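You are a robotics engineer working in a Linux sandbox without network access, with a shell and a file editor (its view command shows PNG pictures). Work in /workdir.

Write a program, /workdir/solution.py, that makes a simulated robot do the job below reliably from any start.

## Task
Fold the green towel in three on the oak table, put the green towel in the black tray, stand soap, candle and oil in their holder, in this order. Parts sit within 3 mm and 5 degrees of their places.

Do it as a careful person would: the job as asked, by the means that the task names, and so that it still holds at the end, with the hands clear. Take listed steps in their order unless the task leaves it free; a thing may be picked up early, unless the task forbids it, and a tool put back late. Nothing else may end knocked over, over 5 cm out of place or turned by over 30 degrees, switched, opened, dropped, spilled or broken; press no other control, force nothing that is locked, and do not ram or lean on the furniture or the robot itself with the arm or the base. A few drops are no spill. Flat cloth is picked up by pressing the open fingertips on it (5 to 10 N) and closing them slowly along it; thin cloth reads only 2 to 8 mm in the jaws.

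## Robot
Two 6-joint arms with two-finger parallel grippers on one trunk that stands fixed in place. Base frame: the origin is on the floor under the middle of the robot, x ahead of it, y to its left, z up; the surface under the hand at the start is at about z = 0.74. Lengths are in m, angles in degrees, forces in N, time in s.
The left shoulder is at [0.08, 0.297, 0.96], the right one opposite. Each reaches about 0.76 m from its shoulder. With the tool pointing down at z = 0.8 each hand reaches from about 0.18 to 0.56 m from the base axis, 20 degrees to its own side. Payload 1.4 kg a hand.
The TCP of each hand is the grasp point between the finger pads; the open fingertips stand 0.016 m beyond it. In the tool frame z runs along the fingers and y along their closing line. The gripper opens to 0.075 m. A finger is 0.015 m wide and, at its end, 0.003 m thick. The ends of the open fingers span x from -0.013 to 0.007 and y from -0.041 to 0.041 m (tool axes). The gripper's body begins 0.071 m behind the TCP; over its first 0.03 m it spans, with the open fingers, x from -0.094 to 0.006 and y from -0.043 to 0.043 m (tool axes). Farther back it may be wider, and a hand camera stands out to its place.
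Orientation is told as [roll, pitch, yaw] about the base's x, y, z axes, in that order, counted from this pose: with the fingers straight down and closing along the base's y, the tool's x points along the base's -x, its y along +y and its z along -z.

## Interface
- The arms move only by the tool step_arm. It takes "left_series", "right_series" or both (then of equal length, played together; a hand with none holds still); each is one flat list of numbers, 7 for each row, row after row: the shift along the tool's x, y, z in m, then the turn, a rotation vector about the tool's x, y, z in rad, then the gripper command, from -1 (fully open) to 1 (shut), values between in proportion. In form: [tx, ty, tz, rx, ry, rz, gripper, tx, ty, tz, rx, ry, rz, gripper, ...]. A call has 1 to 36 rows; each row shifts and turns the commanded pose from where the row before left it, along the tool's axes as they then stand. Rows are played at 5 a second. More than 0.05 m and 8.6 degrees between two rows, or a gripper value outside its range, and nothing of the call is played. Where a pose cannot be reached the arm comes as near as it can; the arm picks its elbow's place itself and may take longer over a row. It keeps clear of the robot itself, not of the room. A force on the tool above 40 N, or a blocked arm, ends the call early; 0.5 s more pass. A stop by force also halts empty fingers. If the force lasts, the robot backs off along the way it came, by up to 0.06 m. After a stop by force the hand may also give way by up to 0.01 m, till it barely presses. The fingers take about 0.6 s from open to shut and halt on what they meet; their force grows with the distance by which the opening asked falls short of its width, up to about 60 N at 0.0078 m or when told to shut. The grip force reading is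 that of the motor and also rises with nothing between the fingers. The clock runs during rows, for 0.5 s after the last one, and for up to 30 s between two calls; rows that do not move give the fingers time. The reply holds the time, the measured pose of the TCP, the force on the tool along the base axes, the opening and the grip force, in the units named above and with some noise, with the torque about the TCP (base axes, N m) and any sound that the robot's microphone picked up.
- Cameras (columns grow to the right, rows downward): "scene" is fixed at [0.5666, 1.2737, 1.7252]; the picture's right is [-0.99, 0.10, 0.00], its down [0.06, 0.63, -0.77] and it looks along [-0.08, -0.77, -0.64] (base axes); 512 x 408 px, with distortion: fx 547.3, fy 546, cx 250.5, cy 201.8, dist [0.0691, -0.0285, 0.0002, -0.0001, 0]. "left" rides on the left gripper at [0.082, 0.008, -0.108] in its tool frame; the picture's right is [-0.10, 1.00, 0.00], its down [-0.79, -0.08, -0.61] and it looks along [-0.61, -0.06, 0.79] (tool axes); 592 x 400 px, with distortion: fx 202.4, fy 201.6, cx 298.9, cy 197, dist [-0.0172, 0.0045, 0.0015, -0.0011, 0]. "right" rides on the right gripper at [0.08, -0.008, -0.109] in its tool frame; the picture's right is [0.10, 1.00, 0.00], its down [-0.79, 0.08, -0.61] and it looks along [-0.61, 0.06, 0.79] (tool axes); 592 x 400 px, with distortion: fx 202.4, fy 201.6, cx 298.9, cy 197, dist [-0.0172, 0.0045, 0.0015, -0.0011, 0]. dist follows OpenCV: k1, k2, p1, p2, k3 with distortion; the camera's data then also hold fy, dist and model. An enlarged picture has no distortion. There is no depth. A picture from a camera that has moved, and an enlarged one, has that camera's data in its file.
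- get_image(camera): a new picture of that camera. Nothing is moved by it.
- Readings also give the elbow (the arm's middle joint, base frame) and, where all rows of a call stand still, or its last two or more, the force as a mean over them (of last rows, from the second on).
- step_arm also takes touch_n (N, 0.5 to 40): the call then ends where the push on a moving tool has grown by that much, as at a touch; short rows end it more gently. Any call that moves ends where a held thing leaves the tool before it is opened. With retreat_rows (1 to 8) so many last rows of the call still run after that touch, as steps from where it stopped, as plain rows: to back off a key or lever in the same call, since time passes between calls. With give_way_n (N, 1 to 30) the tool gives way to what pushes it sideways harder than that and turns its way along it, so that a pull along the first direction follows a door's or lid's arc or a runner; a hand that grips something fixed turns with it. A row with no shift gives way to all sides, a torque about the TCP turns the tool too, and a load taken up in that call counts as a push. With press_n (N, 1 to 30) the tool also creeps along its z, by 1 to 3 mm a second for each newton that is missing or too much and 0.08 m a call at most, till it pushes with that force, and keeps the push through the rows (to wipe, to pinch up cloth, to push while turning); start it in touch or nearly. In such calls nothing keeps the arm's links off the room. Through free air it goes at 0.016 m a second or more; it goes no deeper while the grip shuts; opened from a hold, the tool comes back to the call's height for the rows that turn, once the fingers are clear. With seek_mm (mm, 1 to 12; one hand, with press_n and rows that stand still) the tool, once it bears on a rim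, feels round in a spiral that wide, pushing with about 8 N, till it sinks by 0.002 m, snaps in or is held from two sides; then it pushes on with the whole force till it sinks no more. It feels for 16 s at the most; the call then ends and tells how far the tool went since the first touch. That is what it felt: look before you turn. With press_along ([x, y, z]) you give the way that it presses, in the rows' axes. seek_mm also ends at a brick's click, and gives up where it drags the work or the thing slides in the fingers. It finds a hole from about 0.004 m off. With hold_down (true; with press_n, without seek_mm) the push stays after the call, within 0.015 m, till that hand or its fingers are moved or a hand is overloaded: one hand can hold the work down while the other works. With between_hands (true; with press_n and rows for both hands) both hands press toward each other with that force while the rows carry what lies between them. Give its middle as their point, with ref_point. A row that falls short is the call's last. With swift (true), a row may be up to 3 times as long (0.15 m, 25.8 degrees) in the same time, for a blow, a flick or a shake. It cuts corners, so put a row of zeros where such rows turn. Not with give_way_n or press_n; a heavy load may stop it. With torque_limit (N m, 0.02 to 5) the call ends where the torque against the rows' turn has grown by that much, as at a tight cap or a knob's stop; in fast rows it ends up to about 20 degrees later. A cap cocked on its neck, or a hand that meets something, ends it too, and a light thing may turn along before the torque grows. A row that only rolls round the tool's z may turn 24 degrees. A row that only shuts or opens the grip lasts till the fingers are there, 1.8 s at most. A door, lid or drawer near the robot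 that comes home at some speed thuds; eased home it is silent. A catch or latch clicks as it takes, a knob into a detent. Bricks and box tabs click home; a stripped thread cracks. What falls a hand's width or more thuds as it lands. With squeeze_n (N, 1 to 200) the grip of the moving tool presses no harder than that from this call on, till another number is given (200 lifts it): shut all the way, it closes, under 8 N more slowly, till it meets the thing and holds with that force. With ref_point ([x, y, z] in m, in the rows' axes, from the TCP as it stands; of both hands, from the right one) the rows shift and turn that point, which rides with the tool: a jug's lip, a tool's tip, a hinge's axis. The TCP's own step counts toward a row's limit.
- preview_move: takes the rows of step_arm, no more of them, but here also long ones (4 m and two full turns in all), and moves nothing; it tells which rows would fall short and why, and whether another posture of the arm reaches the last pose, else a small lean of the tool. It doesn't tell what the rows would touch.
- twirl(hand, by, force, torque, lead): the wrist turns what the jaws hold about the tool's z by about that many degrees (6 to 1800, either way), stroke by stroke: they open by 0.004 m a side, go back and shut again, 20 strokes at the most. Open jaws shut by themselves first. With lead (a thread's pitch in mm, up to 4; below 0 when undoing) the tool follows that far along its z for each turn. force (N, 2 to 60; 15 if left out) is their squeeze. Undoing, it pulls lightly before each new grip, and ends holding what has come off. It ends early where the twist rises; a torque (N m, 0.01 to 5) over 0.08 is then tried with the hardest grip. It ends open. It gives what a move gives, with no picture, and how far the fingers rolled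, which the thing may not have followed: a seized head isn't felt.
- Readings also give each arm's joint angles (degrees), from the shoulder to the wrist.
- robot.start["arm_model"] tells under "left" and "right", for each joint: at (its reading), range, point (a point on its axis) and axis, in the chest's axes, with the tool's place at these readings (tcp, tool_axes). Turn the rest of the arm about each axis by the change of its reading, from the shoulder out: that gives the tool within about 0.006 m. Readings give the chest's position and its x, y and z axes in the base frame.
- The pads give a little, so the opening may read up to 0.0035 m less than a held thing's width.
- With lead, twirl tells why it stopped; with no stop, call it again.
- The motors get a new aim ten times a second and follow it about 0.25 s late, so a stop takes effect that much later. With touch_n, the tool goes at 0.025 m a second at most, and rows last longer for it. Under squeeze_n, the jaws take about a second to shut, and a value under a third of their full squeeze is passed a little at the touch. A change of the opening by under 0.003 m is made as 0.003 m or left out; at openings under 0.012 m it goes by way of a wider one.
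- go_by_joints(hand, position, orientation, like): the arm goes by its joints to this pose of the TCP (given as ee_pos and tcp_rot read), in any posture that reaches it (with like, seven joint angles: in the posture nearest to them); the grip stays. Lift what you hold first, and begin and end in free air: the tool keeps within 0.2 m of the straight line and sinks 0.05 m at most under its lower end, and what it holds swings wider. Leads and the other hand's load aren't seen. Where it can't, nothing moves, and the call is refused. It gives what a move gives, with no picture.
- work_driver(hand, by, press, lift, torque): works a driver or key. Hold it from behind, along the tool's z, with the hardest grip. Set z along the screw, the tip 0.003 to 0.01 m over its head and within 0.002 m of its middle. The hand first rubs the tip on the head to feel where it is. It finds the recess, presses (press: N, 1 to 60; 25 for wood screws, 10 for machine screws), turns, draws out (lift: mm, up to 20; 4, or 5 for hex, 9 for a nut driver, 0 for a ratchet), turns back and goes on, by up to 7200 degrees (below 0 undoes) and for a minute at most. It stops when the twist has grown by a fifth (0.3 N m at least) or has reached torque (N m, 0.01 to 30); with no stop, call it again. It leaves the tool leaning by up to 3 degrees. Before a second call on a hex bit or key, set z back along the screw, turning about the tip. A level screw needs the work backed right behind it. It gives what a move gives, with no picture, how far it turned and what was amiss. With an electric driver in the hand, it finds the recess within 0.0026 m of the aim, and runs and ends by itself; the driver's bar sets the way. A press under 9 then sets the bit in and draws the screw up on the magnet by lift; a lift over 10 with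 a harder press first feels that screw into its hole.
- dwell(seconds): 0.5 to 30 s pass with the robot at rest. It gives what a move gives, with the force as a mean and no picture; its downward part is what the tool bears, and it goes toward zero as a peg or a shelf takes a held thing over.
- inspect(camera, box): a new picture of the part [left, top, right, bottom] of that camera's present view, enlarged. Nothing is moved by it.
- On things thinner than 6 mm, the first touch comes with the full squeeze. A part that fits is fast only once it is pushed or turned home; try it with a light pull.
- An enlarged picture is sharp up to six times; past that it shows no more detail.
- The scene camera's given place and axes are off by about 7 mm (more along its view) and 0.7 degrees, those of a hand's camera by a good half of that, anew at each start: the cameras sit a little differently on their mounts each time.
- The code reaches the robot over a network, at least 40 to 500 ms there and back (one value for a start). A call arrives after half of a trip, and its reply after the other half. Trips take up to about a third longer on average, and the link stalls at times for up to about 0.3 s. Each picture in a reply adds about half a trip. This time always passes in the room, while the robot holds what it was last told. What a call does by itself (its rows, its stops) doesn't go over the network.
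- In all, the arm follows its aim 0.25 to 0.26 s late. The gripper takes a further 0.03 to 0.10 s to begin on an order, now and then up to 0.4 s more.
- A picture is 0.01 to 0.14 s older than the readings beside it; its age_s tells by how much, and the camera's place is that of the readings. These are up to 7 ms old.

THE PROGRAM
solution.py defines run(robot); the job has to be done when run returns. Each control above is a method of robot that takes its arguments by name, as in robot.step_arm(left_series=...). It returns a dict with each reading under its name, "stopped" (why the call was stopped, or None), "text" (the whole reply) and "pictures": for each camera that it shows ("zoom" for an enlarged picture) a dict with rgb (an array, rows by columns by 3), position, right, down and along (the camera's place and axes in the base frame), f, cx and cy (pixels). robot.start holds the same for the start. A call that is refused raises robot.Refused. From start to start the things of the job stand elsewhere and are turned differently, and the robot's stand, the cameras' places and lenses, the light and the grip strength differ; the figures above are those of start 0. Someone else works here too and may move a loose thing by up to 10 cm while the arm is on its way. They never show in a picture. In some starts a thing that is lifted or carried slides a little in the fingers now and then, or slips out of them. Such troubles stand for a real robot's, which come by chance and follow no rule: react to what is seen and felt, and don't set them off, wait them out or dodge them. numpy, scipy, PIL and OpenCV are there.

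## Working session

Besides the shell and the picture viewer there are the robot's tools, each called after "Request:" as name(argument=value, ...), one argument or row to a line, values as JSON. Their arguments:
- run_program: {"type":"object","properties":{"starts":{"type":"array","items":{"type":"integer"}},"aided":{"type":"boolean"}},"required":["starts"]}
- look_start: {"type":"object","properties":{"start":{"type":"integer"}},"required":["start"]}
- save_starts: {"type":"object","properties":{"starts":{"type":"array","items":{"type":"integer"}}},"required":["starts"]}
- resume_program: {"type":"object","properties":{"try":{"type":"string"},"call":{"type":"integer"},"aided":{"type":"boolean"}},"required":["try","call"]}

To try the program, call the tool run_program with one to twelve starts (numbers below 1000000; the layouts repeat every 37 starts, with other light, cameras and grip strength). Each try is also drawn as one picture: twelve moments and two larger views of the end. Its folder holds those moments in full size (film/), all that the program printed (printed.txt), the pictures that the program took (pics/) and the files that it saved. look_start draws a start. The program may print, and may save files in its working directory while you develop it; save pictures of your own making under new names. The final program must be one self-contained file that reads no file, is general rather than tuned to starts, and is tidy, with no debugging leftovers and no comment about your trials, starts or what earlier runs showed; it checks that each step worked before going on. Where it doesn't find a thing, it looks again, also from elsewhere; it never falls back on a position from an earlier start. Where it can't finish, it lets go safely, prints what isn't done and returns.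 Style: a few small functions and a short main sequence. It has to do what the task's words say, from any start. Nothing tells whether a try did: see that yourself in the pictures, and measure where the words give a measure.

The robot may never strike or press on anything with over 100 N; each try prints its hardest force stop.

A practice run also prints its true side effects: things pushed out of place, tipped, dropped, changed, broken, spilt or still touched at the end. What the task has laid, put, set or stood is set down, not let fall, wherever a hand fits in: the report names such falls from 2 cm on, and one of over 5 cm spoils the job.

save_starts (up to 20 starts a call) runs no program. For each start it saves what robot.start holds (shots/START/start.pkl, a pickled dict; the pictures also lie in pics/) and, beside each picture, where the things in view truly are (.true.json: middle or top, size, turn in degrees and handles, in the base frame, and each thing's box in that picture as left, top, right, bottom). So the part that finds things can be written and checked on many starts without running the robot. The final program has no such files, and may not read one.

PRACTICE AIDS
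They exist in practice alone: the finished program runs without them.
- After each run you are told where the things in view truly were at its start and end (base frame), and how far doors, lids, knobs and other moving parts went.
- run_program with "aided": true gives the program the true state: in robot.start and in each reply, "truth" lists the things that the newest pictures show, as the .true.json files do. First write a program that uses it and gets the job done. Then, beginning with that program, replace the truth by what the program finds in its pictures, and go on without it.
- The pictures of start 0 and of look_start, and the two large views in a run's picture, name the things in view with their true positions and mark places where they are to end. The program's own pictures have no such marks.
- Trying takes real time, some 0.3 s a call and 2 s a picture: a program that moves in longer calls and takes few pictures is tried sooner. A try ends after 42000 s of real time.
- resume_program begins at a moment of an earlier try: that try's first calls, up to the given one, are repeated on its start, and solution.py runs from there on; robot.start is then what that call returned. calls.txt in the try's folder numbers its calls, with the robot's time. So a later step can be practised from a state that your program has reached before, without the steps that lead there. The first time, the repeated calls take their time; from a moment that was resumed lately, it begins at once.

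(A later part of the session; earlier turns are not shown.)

```bash
cd /workdir; cat dev/p8_items.py
```

```text
# ---------------------------------------------------------------- handling the items

GRIP_HEIGHT = {"soap": 0.042, "candle": 0.04, "oil": 0.044}
RING_WIDTH = {"candle": 0.053, "oil": 0.04}
LIFT, SQUEEZE = 0.07, 30
Hold = namedtuple("Hold", "cost T width")
Transfer = namedtuple("Transfer", "cost arm pick place")


def looks_past_deck(T):
    """Whether a hand's camera sees the table under the fingers past the edge of the robot's deck."""
    sight = np.linspace(at(T[:3, 3], TABLE), apply(T, CAMERA_PLACE), 24)
    return (np.abs(sight) > DECK).any(1).all()


def strain(arm, T, opening, obstacles):
    """How awkward a pose is for picking or placing; infinite if it is out of reach or too near to something."""
    if abs(T[2, 1]) > 0.5 or T[2, 2] > -0.4 or not (arm.reaches(T, 7) and arm.reaches(shifted(T, LIFT * UP), 5)):
        return np.inf
    gap = min(clearance(T, opening, obstacles), lowest_point(T) - TABLE + 0.003)
    if gap < 0.004 or not looks_past_deck(shifted(T, LIFT * UP)):
        return np.inf
    q, slack = joints_for(arm.shoulder, T)
    return 3 * (1 + T[2, 2] + abs(T[2, 1])) + max(0, 1 - gap / 0.015) + max(0, 1 - slack / 25) + 0.05 * abs(q[5])


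def blocks_view(T, point, obstacles):
    """Whether something stands between a hand's camera and a point."""
    sight = np.linspace(point, apply(T, CAMERA_PLACE), 12)[3:]
    return distance.cdist(sight, obstacles).min() < 0.012


@contextmanager
def trying(cell, hold):
    """Remember a hold if something goes wrong with it, so that the next try takes another."""
    cell.bad_holds.append(hold.T)
    yield
    cell.bad_holds.pop()


def failures_at(cell, T):
    return sum(norm((U - T)[:3, 3]) < 0.015 and norm(turn_between(U, T)) < rad(17) for U in cell.bad_holds)


def best_holds(cell, arm, item, T, spare, lower=0.0):
    """For each kind of grip, the least awkward hold on an item in some pose, with the jaws so much wider than it."""
    holds, obstacles = {}, cell.obstacles(item)
    obstacles = obstacles[np.argsort(np.linalg.norm(obstacles - T[:3, 3], axis=1))[:700]]
    for yaw, tilt in product(range(0, 360, 90 if item.name == "soap" else 15), range(-90, 140, 5)):
        back = (0.011 if item.name == "soap" else 0.008) * (abs(tilt) > 40)
        grip = pose((GRIP_HEIGHT[item.name] - lower) * UP, tool(rad(yaw), rad(tilt))) @ pose(-back * UP)
        width = item.size[1 if yaw % 180 == 0 else 0]
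        cost = strain(arm, T @ grip, min(width + spare, WIDEST), obstacles) + 0.7 * (width > 0.05) - min(tilt, 0) / 30
        if cost < holds.get((tilt, width), [np.inf])[0]:
            cost += 0.4 * blocks_view(T @ grip, T[:3, 3], obstacles) + failures_at(cell, T @ grip)
            holds[tilt, width] = min(holds.get((tilt, width), (np.inf,)), Hold(cost, T @ grip, width), key=lambda hold: hold[0])
    return holds


def best_transfer(cell, item, start, goal, lowerings=(0.0,)):
    """The best way to take an item from one pose to another with one grip, so much nearer its foot; None if there is none."""
    choices = []
    for arm, lower in product(cell.arms, lowerings):
        if max(norm(T[:3, 3] - arm.shoulder) for T in (start, goal)) < 0.8:
            picks = best_holds(cell, arm, item, start, 0.025, lower)
            places = picks and best_holds(cell, arm, item, goal, 0.012, lower)
            choices += [Transfer(picks[kind].cost + 1.5 * places[kind].cost + 10 * lower, arm, picks[kind], places[kind])
                        for kind in picks if kind in places]
    return min(choices, key=lambda transfer: transfer.cost, default=None)


def seat_of(cell, item):
    return cell.holder.T @ pose([*SEATS[item.name], PLATE])


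def way_to_seat(cell, item, T):
    """The transfer that takes an item from a pose to its seat, in full view of the hand's camera; None if there is none."""
    transfer = best_transfer(cell, item, T, seat_of(cell, item))
    return transfer if transfer and looks_past_deck(transfer.pick.T) else None


def free_places(cell, item, keep_lane_free):
    """Places on the table with room for an item, the handiest first."""
    places = plan_grid(pose([0.4, 0.2, TABLE]), 0.6, 0.03).reshape(-1, 3)
    room = np.minimum(distance.cdist(places[:, :2], np.vstack([cell.obstacles(item), cell.heap])[:, :2]).min(1),
                      -outside(cell.table.T, TABLE_SIZE, places))
    depth = keep_lane_free * np.maximum(intrusion(cell, cell.lane, places) + 0.003, 0)
    good = (room > (item.size[0] / 2 + 0.02 if stands(item) else 0.07)) & (outside(cell.tray.T, TRAY_SIZE, places) > 0) & (depth < 0.05)
    reach = np.min([np.linalg.norm((places - arm.shoulder)[:, :2], axis=1) for arm in cell.arms], axis=0)
    cost = np.linalg.norm(places - item.middle, axis=1) + 2 * np.abs(reach - 0.4) - 5 * np.minimum(room, 0.085) + 40 * depth
    return [places[i] for i in np.argsort(cost) if good[i] and 0.2 < reach[i] < 0.6][:25]


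def way_aside(cell, item, keep_lane_free):
    """A transfer that stands an item on a free place, if possible one from which it can go on to its seat."""
    transfers = []
    for place, yaw in product(free_places(cell, item, keep_lane_free), rad(range(0, 180 if item.name == "soap" else 1, 45))):
        T = upright(place, cell.left.bearing(place) + yaw)
        transfer = best_transfer(cell, item, item.T, T)
        if transfer and way_to_seat(cell, item, T):
            return transfer
        transfers += [transfer] if transfer else []
        if keep_lane_free and len(transfers) > 11:
            break
    return transfers[0] if transfers else None


def way_round(cell, item):
    """A transfer that lays a fallen item down so that it can be stood up from there."""
    for place, arm, side in product(free_places(cell, item, False), cell.arms, (-1, 1)):
        yaw = arm.bearing(place) + side * np.pi / 2
        if best_transfer(cell, item, lying(item, place, yaw), upright(place, yaw + np.pi / 2)):
            transfer = best_transfer(cell, item, item.T, lying(item, place, yaw), (0.0, 0.01, 0.02, 0.028))
            if transfer:
                return transfer
    return None


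def grasp(arm, T, width):
    """Go down to a hold and close the jaws on something of a known width."""
    move({arm: [shifted(T, 0.035 * UP)]}, step=0.02)
    move({arm: [shifted(T, 0.005 * UP)]}, step=0.006)
    settle(arm, T, 0.0015)
    if norm((arm.T - T)[:3, 3]) > 0.007:
        raise Failed("the hand does not get down to its hold")
    play({arm: [(arm.read, 0)] * 3}, squeeze_n=SQUEEZE)
    if abs(arm.width - width) > 0.006:
        raise Failed("the fingers close on something else or on nothing")


def look_at_item(cell, arm, item):
    """Make sure with a hand's camera that an item is where it was, and make its pose more exact."""
    before, view = item.T, close_view(cell, arm, item)
    share = sharpen(item, view)
    show_fit(view, [item], 'pick'); log('pick', round(share, 2), (1000 * (item.T - before)[:2, 3]).round(1)); dump(cell, 'pick', view, item) #D
    if share < LEAST_MATCH[item.name] - 0.05 or norm((item.T - before)[:3, 3]) > 0.015:
        raise Failed(f"the {item.name} is not where it was")
    if item.name != "soap" and item.T[2, 2] > 0.5:
        item.T = pose(item.T[:3, 3], before[:3, :3])


def pick(cell, item, transfer):
    """Look at an item from just above its hold, and take it; returns its pose in the hand."""
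    arm, hold = transfer.arm, transfer.pick
    grip, arm.opening = inverse(item.T) @ hold.T, WIDEST
    park(arm.other)
    with trying(cell, hold):
        travel({arm: shifted(hold.T, LIFT * UP)}, rest=2)
        look_at_item(cell, arm, item)
        arm.opening = min(hold.width + 0.025, WIDEST)
        grasp(arm, item.T @ grip, hold.width)
    held = inverse(arm.T) @ item.T
    return shifted(held, [0, -apply(held, GRIP_HEIGHT[item.name] * UP)[1], 0])


def bring(cell, arm, item, held, T):
    """Carry a held item to a pose, low over the table and rising over what is in the way."""
    obstacles = np.vstack([cell.obstacles(item), cell.heap])

    def lifted(U):
        for rise in np.arange(0, 0.2, 0.01):
            V = shifted(U, rise * UP)
            load = apply(V @ held, item.own_skin)
            if (min(load[:, 2].min(), lowest_point(V)) > TABLE + 0.018 and clearance(V, arm.width, obstacles) > 0.012
                    and distance.cdist(load * [1, 1, 0.6], obstacles * [1, 1, 0.6]).min() > 0.018):
                break
        return V

    goal = T @ inverse(held)
    ends = lifted(shifted(arm.T, 0.02 * UP)), lifted(goal)
    move({arm: [shifted(arm.T, 0.015 * UP)]}, step=0.01)
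    stations = [lifted(arm.eased(U)) for U in arm.arc(ends[1], ends[0], 24)]
    heights = ndimage.maximum_filter1d([U[2, 3] for U in [ends[0]] + stations], 3)
    stations = [arm.raised(shifted(U, (z - U[2, 3]) * UP), TABLE) for U, z in zip([ends[0]] + stations, heights)]
    move({arm: stations + [goal]}, step=0.025, rest=2)
    item.T = arm.T @ held


def has_slid(cell, item, before, after):
    """Whether the edges of a held item have shifted between two views from the hand that holds it."""
    shown = ~(after.hidden | hidden_by_items(cell, item, after, 0.008))
    where = after.cover(item.points, 2) & shown
    old, new = (shown * np.minimum(np.linalg.norm(np.gradient(np.log(cv2.merge(view.smooth) + 0.05), axis=(0, 1)), axis=(0, 3)), 0.12)
                for view in (before, after))
    likeness, shift = max((np.corrcoef(old[where], np.roll(new, rows, 0)[where])[0, 1], rows) for rows in range(-12, 13))
    log('load', round(likeness, 2), shift); shot(np.hstack([img8(v.rgb * (0.5 + 0.5 * shown[..., None]))[100:320, 220:380] for v in (before, after)]), 'held') #D
    return likeness < 0.3 or abs(shift) > 2


def look_at_holder(cell, arm):
    """Make sure with a hand's camera, or else the scene camera, that the holder is where it was, and make its pose more exact."""
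    before = cell.holder.T
    for camera in (arm, cell.scene):
        view = close_view(cell, camera, cell.holder, 0.02)
        likeness = fit_holder(cell.holder, view, (0.003, 0.003, 0.003 * (camera is arm), 0.02))
        show_fit(view, [cell.holder], 'seat'); log('holder', round(likeness, 2), (1000 * (cell.holder.T - before)[:3, 3]).round(1), camera.name, 'true', true_error(cell, cell.holder)); dump(cell, 'seat', view, cell.holder) #D
        if likeness > 0.5:
            cell.holder.T = blend(before, cell.holder.T, 0.7 if camera is arm else 1)
            return
        cell.holder.T = before
    raise Failed("the holder is not where it was")


def likeliest_offset(misses):
    """Where the seat most likely is, given the offsets at which an item has landed on its rim."""
    spots = plan_grid(pose(0), 0.008, 0.0005).reshape(-1, 3)
    chance = np.exp(-(spots ** 2).sum(1) / 0.004 ** 2)
    for miss in misses:
        chance *= 1 - 0.9 * np.exp(-((spots - at(miss, 0)) ** 2).sum(1) / 0.0016 ** 2)
    return spots[np.argmax(chance)]


def bear_down(arm, force):
    """Lower a held item with a light push till it sinks no more."""
    for rows in (16, 7, 8, 8, 8, 8):
        height = arm.T[2, 3]
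        if press([arm], force, [0] * rows) or height - arm.T[2, 3] < 0.002:
            return


def tap(arm, T):
    """Press a held item down toward a pose, with a wiggle if it catches halfway; returns where it ends, from that pose."""
    bear_down(arm, 4)
    if 0.003 < (arm.T - T)[2, 3] < 0.007:
        press([arm], 6, [0] * 12, wiggle=0.002)
        log('wiggled') #D
    return (arm.T - T)[:3, 3]


def feel_in(arm, T):
    """Lower a held item into a pose; where it lands on the rim, lift it and try a little to the side."""
    aim, drift, ends = np.zeros(3), np.zeros(3), []
    for _ in range(20):
        settle(arm, shifted(T, at(aim - drift, 0.019)), 0.0007)
        above = (arm.T - T)[:3, 3]
        ends.append(tap(arm, T))
        log('tap', (1000 * above).round(1), (1000 * ends[-1]).round(1)) #D
        floor = max(0.0035, max(end[2] for end in ends) - 0.0085)
        if ends[-1][2] < floor:
            return
        aim = next((end for end in ends[-3:] if end[2] < floor), likeliest_offset(ends))
        drift += (ends[-1] - above - drift) / min(len(ends) + 0.3, 3)
        move({arm: [shifted(arm.T, 0.016 * UP)]}, step=0.01)
    raise Failed("the item does not go into its seat")


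def release(arm):
    set_jaws([arm], min(arm.width + 0.012, WIDEST), 3, squeeze_n=200)
    move({arm: [shifted(arm.T, 0.02 * UP), arm.raised(shifted(arm.T, LIFT * UP), TABLE)]}, step=0.02)


def set_on_table(cell, arm, item, held, T):
    bring(cell, arm, item, held, shifted(T, 0.02 * UP))
    bear_down(arm, 3)
    item.T = pose(at(apply(arm.T, held[:3, 3]), T[2, 3]), T[:3, :3])
    release(arm)


def set_aside(cell, item, keep_lane_free):
    """Set an item down on a free place; if no hand gets at it, clear away its nearest loose neighbour for the next try."""
    gaps = {loose: norm(loose.middle - item.middle) for loose in cell.items if loose not in cell.seated}
    for loose in sorted(gaps, key=gaps.get):
        transfer = gaps[loose] < 0.13 and (way_aside(cell, loose, keep_lane_free) or not stands(loose) and way_round(cell, loose))
        if transfer:
            goal = transfer.place.T @ inverse(transfer.pick.T) @ loose.T
            log('ASIDE', loose.name, transfer.arm.name, loose.T[:2, 3], goal[:2, 3], 'tilt', round(np.degrees(np.arccos(-transfer.place.T[2, 2])))) #D
            set_on_table(cell, transfer.arm, loose, pick(cell, loose, transfer), goal)
            break
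    if not transfer or loose is not item:
        raise Failed(f"the {item.name} is out of reach")


def is_seen(cell, camera, item):
    view = close_view(cell, camera, item)
    show_fit(view, [item], 'placed'); log('SEATED', camera.name, round(top_shows(item, view), 2), true_in_holder(cell, item)); dump(cell, 'placed', view, item) #D
    return top_shows(item, view) > 0.6


def prepare_transfer(cell, item):
    """Set an item down elsewhere, if need be, till one grip takes it to its seat; returns that transfer."""
    for _ in range(4):
        transfer = stands(item) and way_to_seat(cell, item, item.T)
        if transfer:
            return transfer
        set_aside(cell, item, False)
    raise Failed(f"the {item.name} cannot be brought to its seat")


def stand_in_holder(cell, item):
    transfer = prepare_transfer(cell, item)
    arm, origin = transfer.arm, item.T
    log('PLAN', item.name, arm.name, 'tilt', round(np.degrees(np.arccos(-transfer.place.T[2, 2]))), transfer.place.width, round(transfer.cost, 2)) #D
    place = inverse(cell.holder.T) @ transfer.place.T @ inverse(transfer.pick.T) @ item.T
    held, first_view = pick(cell, item, transfer), arm.look()
    try:
        bring(cell, arm, item, held, shifted(cell.holder.T @ place, 0.04 * UP))
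        if has_slid(cell, item, first_view, arm.look()):
            held = held @ pose(-0.012 * UP)
            raise Failed(f"the {item.name} has slid in the fingers")
        with trying(cell, transfer.place):
            look_at_holder(cell, arm)
            feel_in(arm, cell.holder.T @ place @ inverse(held))
    except Exception:
        if abs(arm.width - transfer.pick.width) < 0.006:
            set_on_table(cell, arm, item, held, origin)
        raise
    release(arm)
    item.T = cell.holder.T @ place
    seen = is_seen(cell, arm, item)
    park(arm)
    if not (seen or is_seen(cell, cell.scene, item)):
        raise Failed(f"the {item.name} does not stand in its seat")
    cell.seated[item] = place


def seating_strain(cell, T):
    """How awkward the worst seat is to fill, with the holder in some pose."""
    poses, costs = {thing: thing.T for thing in cell.things.values()}, []
    cell.holder.T = T
    for item in cell.items:
        item.T = seat_of(cell, item)
        costs.append(min([hold.cost for arm in cell.arms for hold in best_holds(cell, arm, item, item.T, 0.012).values()] + [9]))
    for thing in poses:
        thing.T = poses[thing]
    return norm(np.square(costs)) ** 0.5


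def make_room(cell, points):
    """Set aside the items that stand near some points."""
    cell.heap = points[points[:, 2] < TABLE + 0.1]
    try:
        for item in cell.items:
            if distance.cdist(item.skin, points).min() < 0.015:
                set_aside(cell, item, False)
    finally:
        cell.heap = points[:0]


def handy_pose(cell, arm):
    """Where the holder is best filled: where it stood, unless its seats are at the very end of the reach there."""
    home = cell.homes.get(cell.holder, cell.holder.T)
    log('STRAIN', round(seating_strain(cell, home), 2)) #D
    if seating_strain(cell, home) < 2.8:
        return home
    poses = (shifted(home, -way * heading(arm.bearing(home[:3, 3]))) @ upright(0, yaw) for way in (0.04, 0.13) for yaw in rad((0, 20, -20)))
    return min(poses, key=lambda T: seating_strain(cell, T) + 30 * norm((T - home)[:3, 3]))


def draw_holder_near(cell):
    """Take the holder by a ring and slide it to where it is best filled, if it does not stand there."""
    holder, arm = cell.holder, nearest_arm(cell, cell.holder.middle)
    name = min(RING_WIDTH, key=lambda name: norm(apply(holder.T, [*SEATS[name], 0]) - arm.shoulder))
    T, goal = arm.leaning(apply(holder.T, [*SEATS[name], PLATE + 0.008]), slack=10), handy_pose(cell, arm)
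    if T is None or norm((goal - holder.T)[:3, 3]) < 0.02:
        return
    cell.homes.setdefault(holder, holder.T)
    grip = inverse(holder.T) @ T
    make_room(cell, np.vstack([apply(goal, holder.own_skin), apply(goal @ grip, ENVELOPE), apply(T, ENVELOPE)]))
    arm.opening = RING_WIDTH[name] + 0.012
    travel({arm: shifted(T, 0.05 * UP)}, rest=2)
    look_at_holder(cell, arm)
    grasp(arm, holder.T @ grip, RING_WIDTH[name])
    handshot(arm, 'ring') #D
    move({arm: [pose(at(goal[:3, 3], holder.T[2, 3]), goal[:3, :3]) @ grip]}, step=0.008, rest=2)
    release(arm)
    survey(cell, [holder])
    log('DRAWN', (goal - cell.homes[holder])[:2, 3], (holder.T - goal)[:2, 3], np.degrees(turn_between(goal, holder.T))[2], round(seating_strain(cell, holder.T), 2)) #D
    if norm((goal - holder.T)[:3, 3]) > 0.02:
        raise Failed("the holder has not come along")


def examine(cell, item):
    """Find an item by its colour, and see from close by whether it stands or has fallen over, and how."""
    before = item.middle
    survey(cell, [item], roughly=True)
    arm, views = nearest_arm(cell, item.middle), [close_view(cell, cell.scene, item, 0.06)]
    spot_item(item, look_down(arm, item.middle, 0.2), cell.table)
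    views.insert(0, close_view(cell, arm, item, 0.06))
    if fit_fallen(item, views, unit(at(item.middle - before, 0))) < 0.6:
        raise Failed(f"the {item.name} cannot be made out")
    [show_fit(v, [item], 'examine') for v in views]; log('examine', item.name, item.T[:3, 2].round(2), true_error(cell, item)) #D


def find_items(cell, closely):
    """Find the holder and the items that are not in it yet; after trouble, look at those from close by."""
    loose = [item for item in cell.items if item not in cell.seated]
    for item in loose if closely else ():
        examine(cell, item)
    survey(cell, ([] if closely else loose) + [cell.holder])
    log('SURVEY', true_error(cell, cell.holder)) #D
    for item, place in cell.seated.items():
        item.T = cell.holder.T @ place
```

View /workdir/tmp/a.png

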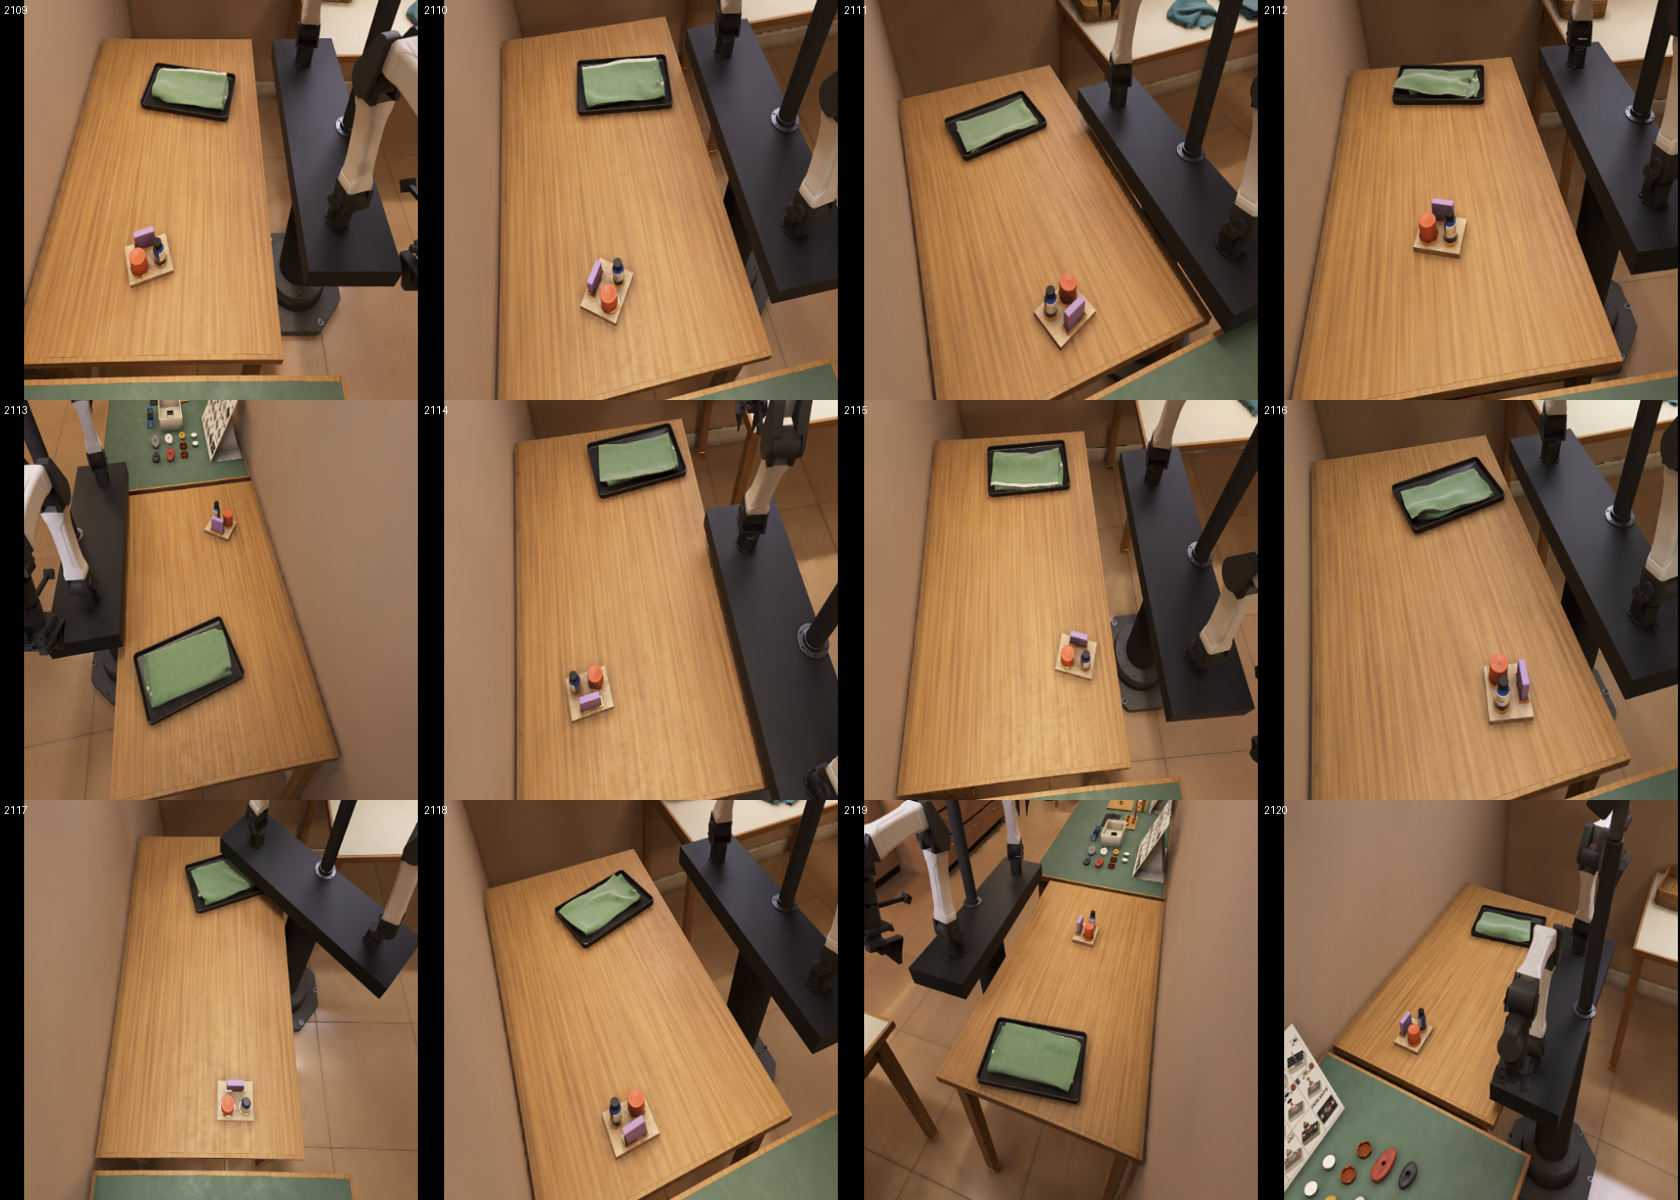

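```bash
cd /workdir; cat dev/p2_things.py; cat dev/p9_main.py
```

```text
# ---------------------------------------------------------------- rigid things

HOLDER_SIZE, PLATE = (0.128, 0.109), 0.015
ITEMS = ("soap", "candle", "oil")
SEATS = {"soap": (0.0, 0.0354), "candle": (-0.0282, -0.0208), "oil": (0.033, -0.0206)}
RIMS = {"soap": ((0.0655, 0.0235), 0.0, 0.011), "candle": ((0, 0), 0.0257, 0.011), "oil": ((0, 0), 0.019, 0.014)}
LEAST_MATCH = {"tray": 0.64, "holder": 0.68, "soap": 0.56, "candle": 0.66, "oil": 0.5}


class Thing:
    """A rigid thing: the corners of its convex shape, the pose of the middle of its foot, and what stands in it where."""

    def __init__(self, name, shape, size):
        self.name, self.shape, self.size = name, np.vstack(shape), size
        self.T, self.load = None, {}

    @property
    def middle(self):
        return apply(self.T, self.size[2] / 2 * UP)

    @property
    def points(self):
        return apply(self.T, self.shape)

    @cached_property
    def own_skin(self):
        loop = self.shape[cv2.convexHull(self.shape[:, :2].astype(np.float32), returnPoints=False)[:, 0]] * [1, 1, 0]
        points = along_loop(loop, 0.008)[0]
        walls = [points + z * UP for z in np.arange(self.size[2], 0, -0.015)]
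        return np.vstack(walls if self.name == "tray" else walls + [points / 2 + self.size[2] * UP])

    @property
    def skin(self):
        """Points all over its surface."""
        return apply(self.T, self.own_skin)

    def outline(self, view, T=None):
        """The corners of the shape that form its outline in a view."""
        pixels = view.pixels(apply(self.T if T is None else T, self.shape)).astype(np.float32)
        return self.shape[cv2.convexHull(pixels, returnPoints=False)[:, 0]]

    def blot(self, view, T=None):
        """Centre and area of its outline in a view."""
        return hull_middle(view.pixels(apply(self.T if T is None else T, self.shape)))


def rounded(size, radius, z):
    corners = ring(radius, z, count=20) @ turn(np.pi / 20 * UP).T
    return corners + np.sign(corners) * [size[0] / 2 - radius, size[1] / 2 - radius, 0]


def box(size, edge):
    inner = np.array(size[:2]) - 2 * edge
    return [rectangle(inner, 0), rectangle(inner, size[2])] + [
        rectangle(inner + grown, z) for z in (edge, size[2] - edge) for grown in ((2 * edge, 0), (0, 2 * edge))]


def new_things():
    return {thing.name: thing for thing in (
        Thing("table", [rectangle(TABLE_SIZE)], TABLE_SIZE + (0.0,)),
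        Thing("tray", [rounded(TRAY_SIZE, 0.012, z) for z in (0.002, 0.018)], TRAY_SIZE + (0.022,)),
        Thing("holder", [rectangle(HOLDER_SIZE, PLATE)], HOLDER_SIZE + (0.03,)),
        Thing("soap", box((0.0595, 0.0178, 0.06), 0.002), (0.06, 0.018, 0.06)),
        Thing("candle", [ring(0.0227, 0.001), ring(0.0227, 0.053), ring(0.021, 0.055)], (0.046, 0.046, 0.055)),
        Thing("oil", [ring(0.0165, 0), ring(0.0165, 0.058), ring(0.011, 0.084)], (0.033, 0.033, 0.084)))}


def edge_matches(thing, view, reach):
    """Points on the part of a thing's outline that shows, and the picture's edge near each: pixel, normal, strength."""
    points, ways = along_loop(thing.outline(view), max(thing.size) / 25)
    pixels = view.pixels(apply(thing.T, points))
    ahead = view.pixels(apply(thing.T, points + 1e-3 * ways)) - pixels
    normals = np.column_stack([ahead[:, 1], -ahead[:, 0]]) / (np.linalg.norm(ahead, axis=1, keepdims=True) + 1e-9)
    span = np.clip(reach * view.scale(thing.middle), 2, 60)
    offsets = np.arange(-span - 1, span + 1.01, 0.5)
    lines = pixels[:, None] + offsets[:, None] * normals[:, None]
    values = np.where(view.shows(lines, 1), sample(view.contrast(thing.name), lines), np.nan)
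    drop = np.nan_to_num(values[:, :-4] - values[:, 4:])
    best = np.argmax(drop * (1 - 0.5 * (offsets[2:-2] / span) ** 2), axis=1)
    peak = np.maximum(drop, 0) ** 2 * (np.abs(np.arange(drop.shape[1]) - best[:, None]) <= 3)
    found = pixels + normals * ((peak @ offsets[2:-2]) / (peak.sum(1) + 1e-12))[:, None]
    strength, shown = np.clip(drop[np.arange(len(best)), best] / 0.06, 0, 1), np.isfinite(values).all(1)
    return points[shown], found[shown], normals[shown], strength[shown]


def refine(thing, views, reaches, leeway=(0.05, 0.05, 0, 0, 0, 0.5)):
    """Fit a thing's pose to the edges in some views, within a leeway; returns how much of its outline matches."""
    def gaps(x):
        T = frame @ motion(x * leeway) @ start
        return np.concatenate([((view.pixels(apply(T, points)) - found) * normals).sum(1) / max(reach * scale / 4, 0.5)
                               for view, scale, (points, found, normals, _) in zip(views, scales, matches)])

    frame, scales = pose(thing.middle), [view.scale(thing.middle) for view in views]
    start, x = inverse(frame) @ thing.T, np.zeros(6)
    for reach in reaches:
        matches = [edge_matches(thing, view, reach) for view in views]
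        strength = np.concatenate([match[3] for match in matches])
        x = optimize.least_squares(lambda x: np.r_[gaps(x) * strength, x], x, loss="cauchy", max_nfev=12).x
        thing.T = frame @ motion(x * leeway) @ start
    return float(((np.abs(gaps(x)) < 2) * strength).sum() / max(len(strength), 15))


def best_rectangle(view, thing, filling, yaws, step, allowed=None):
    """Score and pose of the rectangle with the clearest edges, among those that a mask fills well."""
    image, best = view.contrast(thing.name), (-np.inf, None)
    a, b = (round(side / 2 / step) for side in thing.size[:2])
    for yaw in yaws:
        grid = plan_grid(upright([0.5, -0.1, TABLE + thing.shape[:, 2].max()], yaw), 0.8 + a * step, step)
        pixels = view.pixels(grid)
        values = np.where(view.shows(pixels), sample(image, pixels), np.nan)
        score = cv2.blur(sample(filling, pixels), (2 * a + 1, 2 * b + 1))
        for axis, half, length in ((1, a, (1, 2 * b + 1)), (0, b, (2 * a + 1, 1))):
            rise = np.nan_to_num(np.roll(values, -1, axis) - np.roll(values, 1, axis))
            rise = cv2.blur(np.clip(rise / 0.12, -1, 1), length)
            score += (np.roll(rise, half, axis) - np.roll(rise, -half, axis)) / 4
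        if allowed is not None:
            score[~allowed(grid)] = -np.inf
        cell = np.unravel_index(np.argmax(score), score.shape)
        best = max(best, (score[cell], upright(at(grid[cell], TABLE), yaw)), key=lambda entry: entry[0])
    return best


def holder_patterns(holder, T, view, points):
    """How pale points level with the holder's top look in a view, with dull and with glinting rims; NaN: not known."""
    def gaps_along_sight(centre, size, height):
        return np.array([outside(pose([*centre, 0]), size, local + (eye - local) * z / (eye[2] - PLATE))
                         for z in np.linspace(0, height, 6)])

    local, eye = apply(inverse(T), points), apply(inverse(T), view.T[:3, 3])
    gaps = gaps_along_sight((0, 0), HOLDER_SIZE, -PLATE)
    patterns = np.float32([np.where(gaps[0] < 0, 1, np.where(np.abs(gaps.min(0) - 0.007) < 0.007, 0.3, np.nan))] * 2)
    for name, (size, radius, height) in RIMS.items():
        gaps = gaps_along_sight(SEATS[name], size, height) - radius
        patterns[:, (gaps.min(0) < 0.001) & (gaps.max(0) > -0.001)] = 0
        patterns[1, np.abs(gaps[-1]) < 0.0015] = 1.7
    for item in holder.load:
        size, radius, _ = RIMS[item.name]
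        patterns[:, gaps_along_sight(SEATS[item.name], size, item.size[2]).min(0) < radius + 0.001] = np.nan
    return patterns


def spot_holder(holder, view, table):
    """Set the holder's pose from the best match of its pattern on the table; returns whether there is one."""
    middle = np.clip(view.on_plane(view.size / 2, TABLE + PLATE), [0.3, -0.5, 0], [0.8, 0.5, 1])
    grid, tile = (plan_grid(pose(at(middle, TABLE + PLATE)), half, 0.004) for half in (0.9, 0.1))
    pixels, places = view.pixels(grid), plan_grid(pose(at(middle, TABLE)), 0.8, 0.004).reshape(-1, 3)
    image = np.where(view.shows(pixels), sample(view.contrast("stone"), pixels), np.nan)
    image = np.float32(np.nan_to_num(image, nan=0.5) + 0.04 * (np.indices(image.shape).sum(0) % 2))
    on_table, best = outside(table.T, TABLE_SIZE, places) < -0.04, 0.35
    for yaw in rad(range(0, 360, 8)) if holder.T is None else azimuth(holder.T[:3, 0]) + rad(range(-48, 49, 8)):
        for pattern in holder_patterns(holder, upright(at(middle, TABLE), yaw), view, tile):
            score = on_table * cv2.matchTemplate(image, np.nan_to_num(pattern), cv2.TM_CCOEFF_NORMED,
                                                 mask=np.uint8(np.isfinite(pattern))).ravel()
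            if score.max() > best:
                best, holder.T = score.max(), upright(places[score.argmax()], yaw)
    return best > 0.35


def fit_holder(holder, view, leeway):
    """Fit the holder's pattern to a view, within a leeway for x, y, z and yaw; returns how alike they are."""
    def moved(x):
        return start @ upright((x * leeway)[:3], x[3] * leeway[3])

    def likeness(x):
        pixels = view.pixels(apply(moved(x), points))
        values = np.vstack([sample(image, pixels), patterns])
        known = view.shows(pixels) & np.isfinite(values).all(0)
        return np.nan_to_num(np.corrcoef(values[:, known])[0, 1:]).max() if known.sum() > 500 else 0

    def cost(x):
        return 0.002 * x @ x - likeness(x)

    random, image, start, x = np.random.default_rng(0), view.contrast("stone"), holder.T, np.zeros(4)
    points = random.uniform([-0.08, -0.07, PLATE], [0.08, 0.07, PLATE], (5000, 3))
    for spread in (1, 0.3):
        patterns = holder_patterns(holder, holder.T, view, apply(holder.T, points))
        guesses = sorted([x, *(x + spread * random.normal(size=(150, 4)))], key=cost)[:5]
        x = optimize.minimize(cost, x, method="Nelder-Mead", options={"initial_simplex": guesses, "maxfev": 150}).x
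        holder.T = moved(x)
    return likeness(x)


def overlap(a, b):
    return (a & b).sum() / max((a | b).sum(), 1)


def spot_item(item, view, table):
    """Set an item's pose from the best patch of its colour on the table; returns whether there is one."""
    mask = view.mask(item.name) & ~view.hidden
    for pixels in blobs(mask, 4):
        middle = view.on_plane(pixels.mean(0), TABLE + item.size[2] / 2)
        area = len(pixels) / view.scale(middle) ** 2
        if outside(table.T, TABLE_SIZE, middle) < 0 and (0.00003 if item.name == "oil" else 0.0005) < area < 0.008:
            item.T = max((upright(at(middle, TABLE), yaw) for yaw in rad(range(0, 180 if item.name == "soap" else 1, 10))),
                         key=lambda T: overlap(view.cover(apply(T, item.shape)), mask))
            return True
    return False


def lying(item, place, yaw):
    """The pose in which an item lies on the table with its middle at a place and its top toward an azimuth."""
    return upright(at(place, TABLE), yaw + np.pi / 2) @ pose([0, item.size[2] / 2, item.size[1] / 2], turn([np.pi / 2, 0, 0]))


def stands(item):
    return item.T[2, 2] > 0.999 and abs(item.T[2, 3] - TABLE) < 0.001


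def top_shows(item, view):
    """How much of the place where an item's top should be has its colour in a view."""
    top = item.shape[item.shape[:, 2] > item.size[2] - 0.003]
    where = view.cover(apply(item.T, np.vstack([top, top - 0.015 * UP]))) & ~view.hidden
    colour = view.mask("black") & ~view.mask("oil") if item.name == "oil" else view.mask(item.name)
    return colour[where].sum() / max(where.sum(), 50)


def wick_shows(candle, view):
    """Up to one if a view shows the candle's wick where it should be, down to minus one if it does not, zero if it cannot."""
    wick, red = apply(candle.T, [[0, 0, 0.058], [0, 0, 0.062]]), np.uint8(np.clip(5 + 200 * view.smooth[0], 0, 255))
    width = 0.003 * view.scale(wick[0])
    where = view.cover(wick, width)
    if unit(view.T[:3, 3] - wick[0]) @ candle.T[:3, 2] < -0.1 or view.hidden[where].any():
        return 0
    mark = np.abs(red / cv2.medianBlur(red, 2 * int(width) + 3) - 1)[where].max(initial=0)
    return np.clip((mark - 0.1) / 0.07, -1, 1)


def fit_fallen(item, views, way):
    """Fit an item that may stand, have fallen over, most likely along some way, or lean on something."""
    middle, fits = item.middle, []
    poses = [upright(at(middle, TABLE), yaw) for yaw in rad(range(0, 180 if item.name == "soap" else 1, 30))]
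    for item.T in poses + [lying(item, middle, yaw) for yaw in rad(range(0, 360, 30))]:
        for free in (0, 1):
            share = refine(item, views, (0.03, 0.015, 0.008, 0.005), (0.05, 0.05, 0.02 * free, 0.5 * free, 0.5 * free, 0.5))
            share += sum(0.06 * wick_shows(item, view) for view in views if item.name == "candle")
            fits.append((share - 0.12 * free + 0.3 * top_shows(item, views[0]) + 0.05 * item.T[:3, 2] @ (way + UP), item.T))
    score, item.T = max(fits, key=lambda entry: entry[0])
    height = max(item.middle[2], TABLE + item.size[1] / 2)
    item.T = shifted(item.T, views[0].on_plane(views[0].pixels(item.middle), height) - item.middle)
    return score


def spot_tray(tray, view, table):
    """Set the tray's pose from its dark rectangle on the table; returns whether it shows."""
    score, T = best_rectangle(view, tray, view.mask("black") * 0.6, rad(np.arange(-90, 90, 6)), 0.01,
                              lambda grid: outside(table.T, TABLE_SIZE, grid) < -0.1)
    if score > 0.55:
        tray.T = T
    return score > 0.55


def sharpen(thing, view, doubt=0.0):
    """Fit a roughly known thing to a close view whose height may be in some doubt; returns how well it matches, at best one."""
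    if thing.name == "holder":
        share = fit_holder(thing, view, (0.006, 0.006, doubt, 0.08))
    else:
        reaches = (0.04, 0.02, 0.012) if thing.name == "tray" else (0.03, 0.015, 0.007, 0.003)
        share = refine(thing, [view], reaches, (0.05, 0.05, doubt, 0, 0, 0.5))
    if doubt:
        thing.T = pose(view.on_plane(view.pixels(thing.T[:3, 3])), thing.T[:3, :3])
    return share


# ---------------------------------------------------------------- the job

def clear_lane(cell, failures):
    """Choose where to fold, and set the items that stand there aside."""
    if failures:
        find_items(cell, True)
    plan = find_towel(cell)
    cell.lane, cell.heap = choose_lane(cell), plan.grid[::6, ::6][plan.mask[::6, ::6]] + 0.04 * UP
    log('LANE', cell.lane[:2, 3], round(np.degrees(azimuth(cell.lane[:3, 0])))) #D
    for item in sorted(cell.items, key=lambda item: -item.middle[1]):
        if intrusion(cell, cell.lane, item.middle) > 0:
            set_aside(cell, item, True)
    cell.heap = cell.heap[:0]
    save_state(cell, 'clear') #D


def do_towel(cell, failures):
    """Fold the towel, unless it still lies folded from the last try, and put it in the tray."""
    try:
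        plan = find_towel(cell) if cell.folded else None
        cell.folded = cell.folded and is_folded(plan) and outside(cell.tray.T, TRAY_SIZE, plan.outline).min() > 0
        T = plan.box[0] if cell.folded else fold_towel(cell, failures)
        cell.folded = True
        cell.extra['pack'] = T; save_state(cell, 'pack') #D
        draw_tray_out(cell)
        lay_in_tray(cell, lift_folded(cell, T))
        if not lies_in_tray(cell):
            raise Failed("the towel does not lie folded in the tray")
    except Exception:
        log('TROUBLE', sys.exc_info()[1]); corners(cell, 'fail', [0.45, 0, 0.8], 0.5) #D
        put_down(cell)
        raise


def do_item(cell, failures):
    """Stand the next of the items in the holder."""
    find_items(cell, failures)
    if not cell.seated:
        draw_holder_near(cell)
    stand_in_holder(cell, cell.items[len(cell.seated)])


def put_back(cell, failures):
    """Push the tray and the holder back to where they stood, if they have been slid far from there."""
    def is_away(thing):
        park(*cell.arms)
        if thing is cell.tray:
            tray_has_moved(cell)
        else:
            survey(cell, [thing])
        log('AWAY', thing.name, (thing.T - cell.homes[thing])[:2, 3], np.degrees(turn_between(thing.T, cell.homes[thing]))[2], true_error(cell, thing)) #D
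        return norm((thing.T - cell.homes[thing])[:2, 3]) > 0.044 or norm(turn_between(thing.T, cell.homes[thing])) > rad(27)

    for thing in filter(is_away, cell.homes):
        shove(cell, thing, cell.homes[thing])
        if is_away(thing):
            raise Failed(f"the {thing.name} is not back in its place")


def persist(cell, step, tries):
    """Try a step till it works, opening the hands after each failure; returns whether it has worked."""
    for failures in range(tries):
        try:
            step(cell, failures)
            return True
        except Exception as trouble:
            print("Trouble:", trouble)
            log('FAILED', trouble, [x.name for x in traceback.extract_tb(trouble.__traceback__)][1:]) #D
            set_jaws(cell.arms, WIDEST, squeeze_n=200)
            save_state(cell, 'fail') #D
    return False


def run(robot):
    cell = Cell(robot)
    steps = [(get_bearings, 5, "find the things"), (clear_lane, 10, "make room for the towel"),
             (do_towel, 12, "fold the towel in three and put it in the tray"),
             *((do_item, 12, f"stand the {name} in the holder") for name in ITEMS)]
    while steps and persist(cell, *steps[0][:2]):
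        steps.pop(0)
    if not persist(cell, put_back, 7):
        print("Not done: put back what was slid aside")
    persist(cell, lambda cell, failures: park(*cell.arms), 2)
    for _, _, words in steps:
        print("Not done:", words)
```

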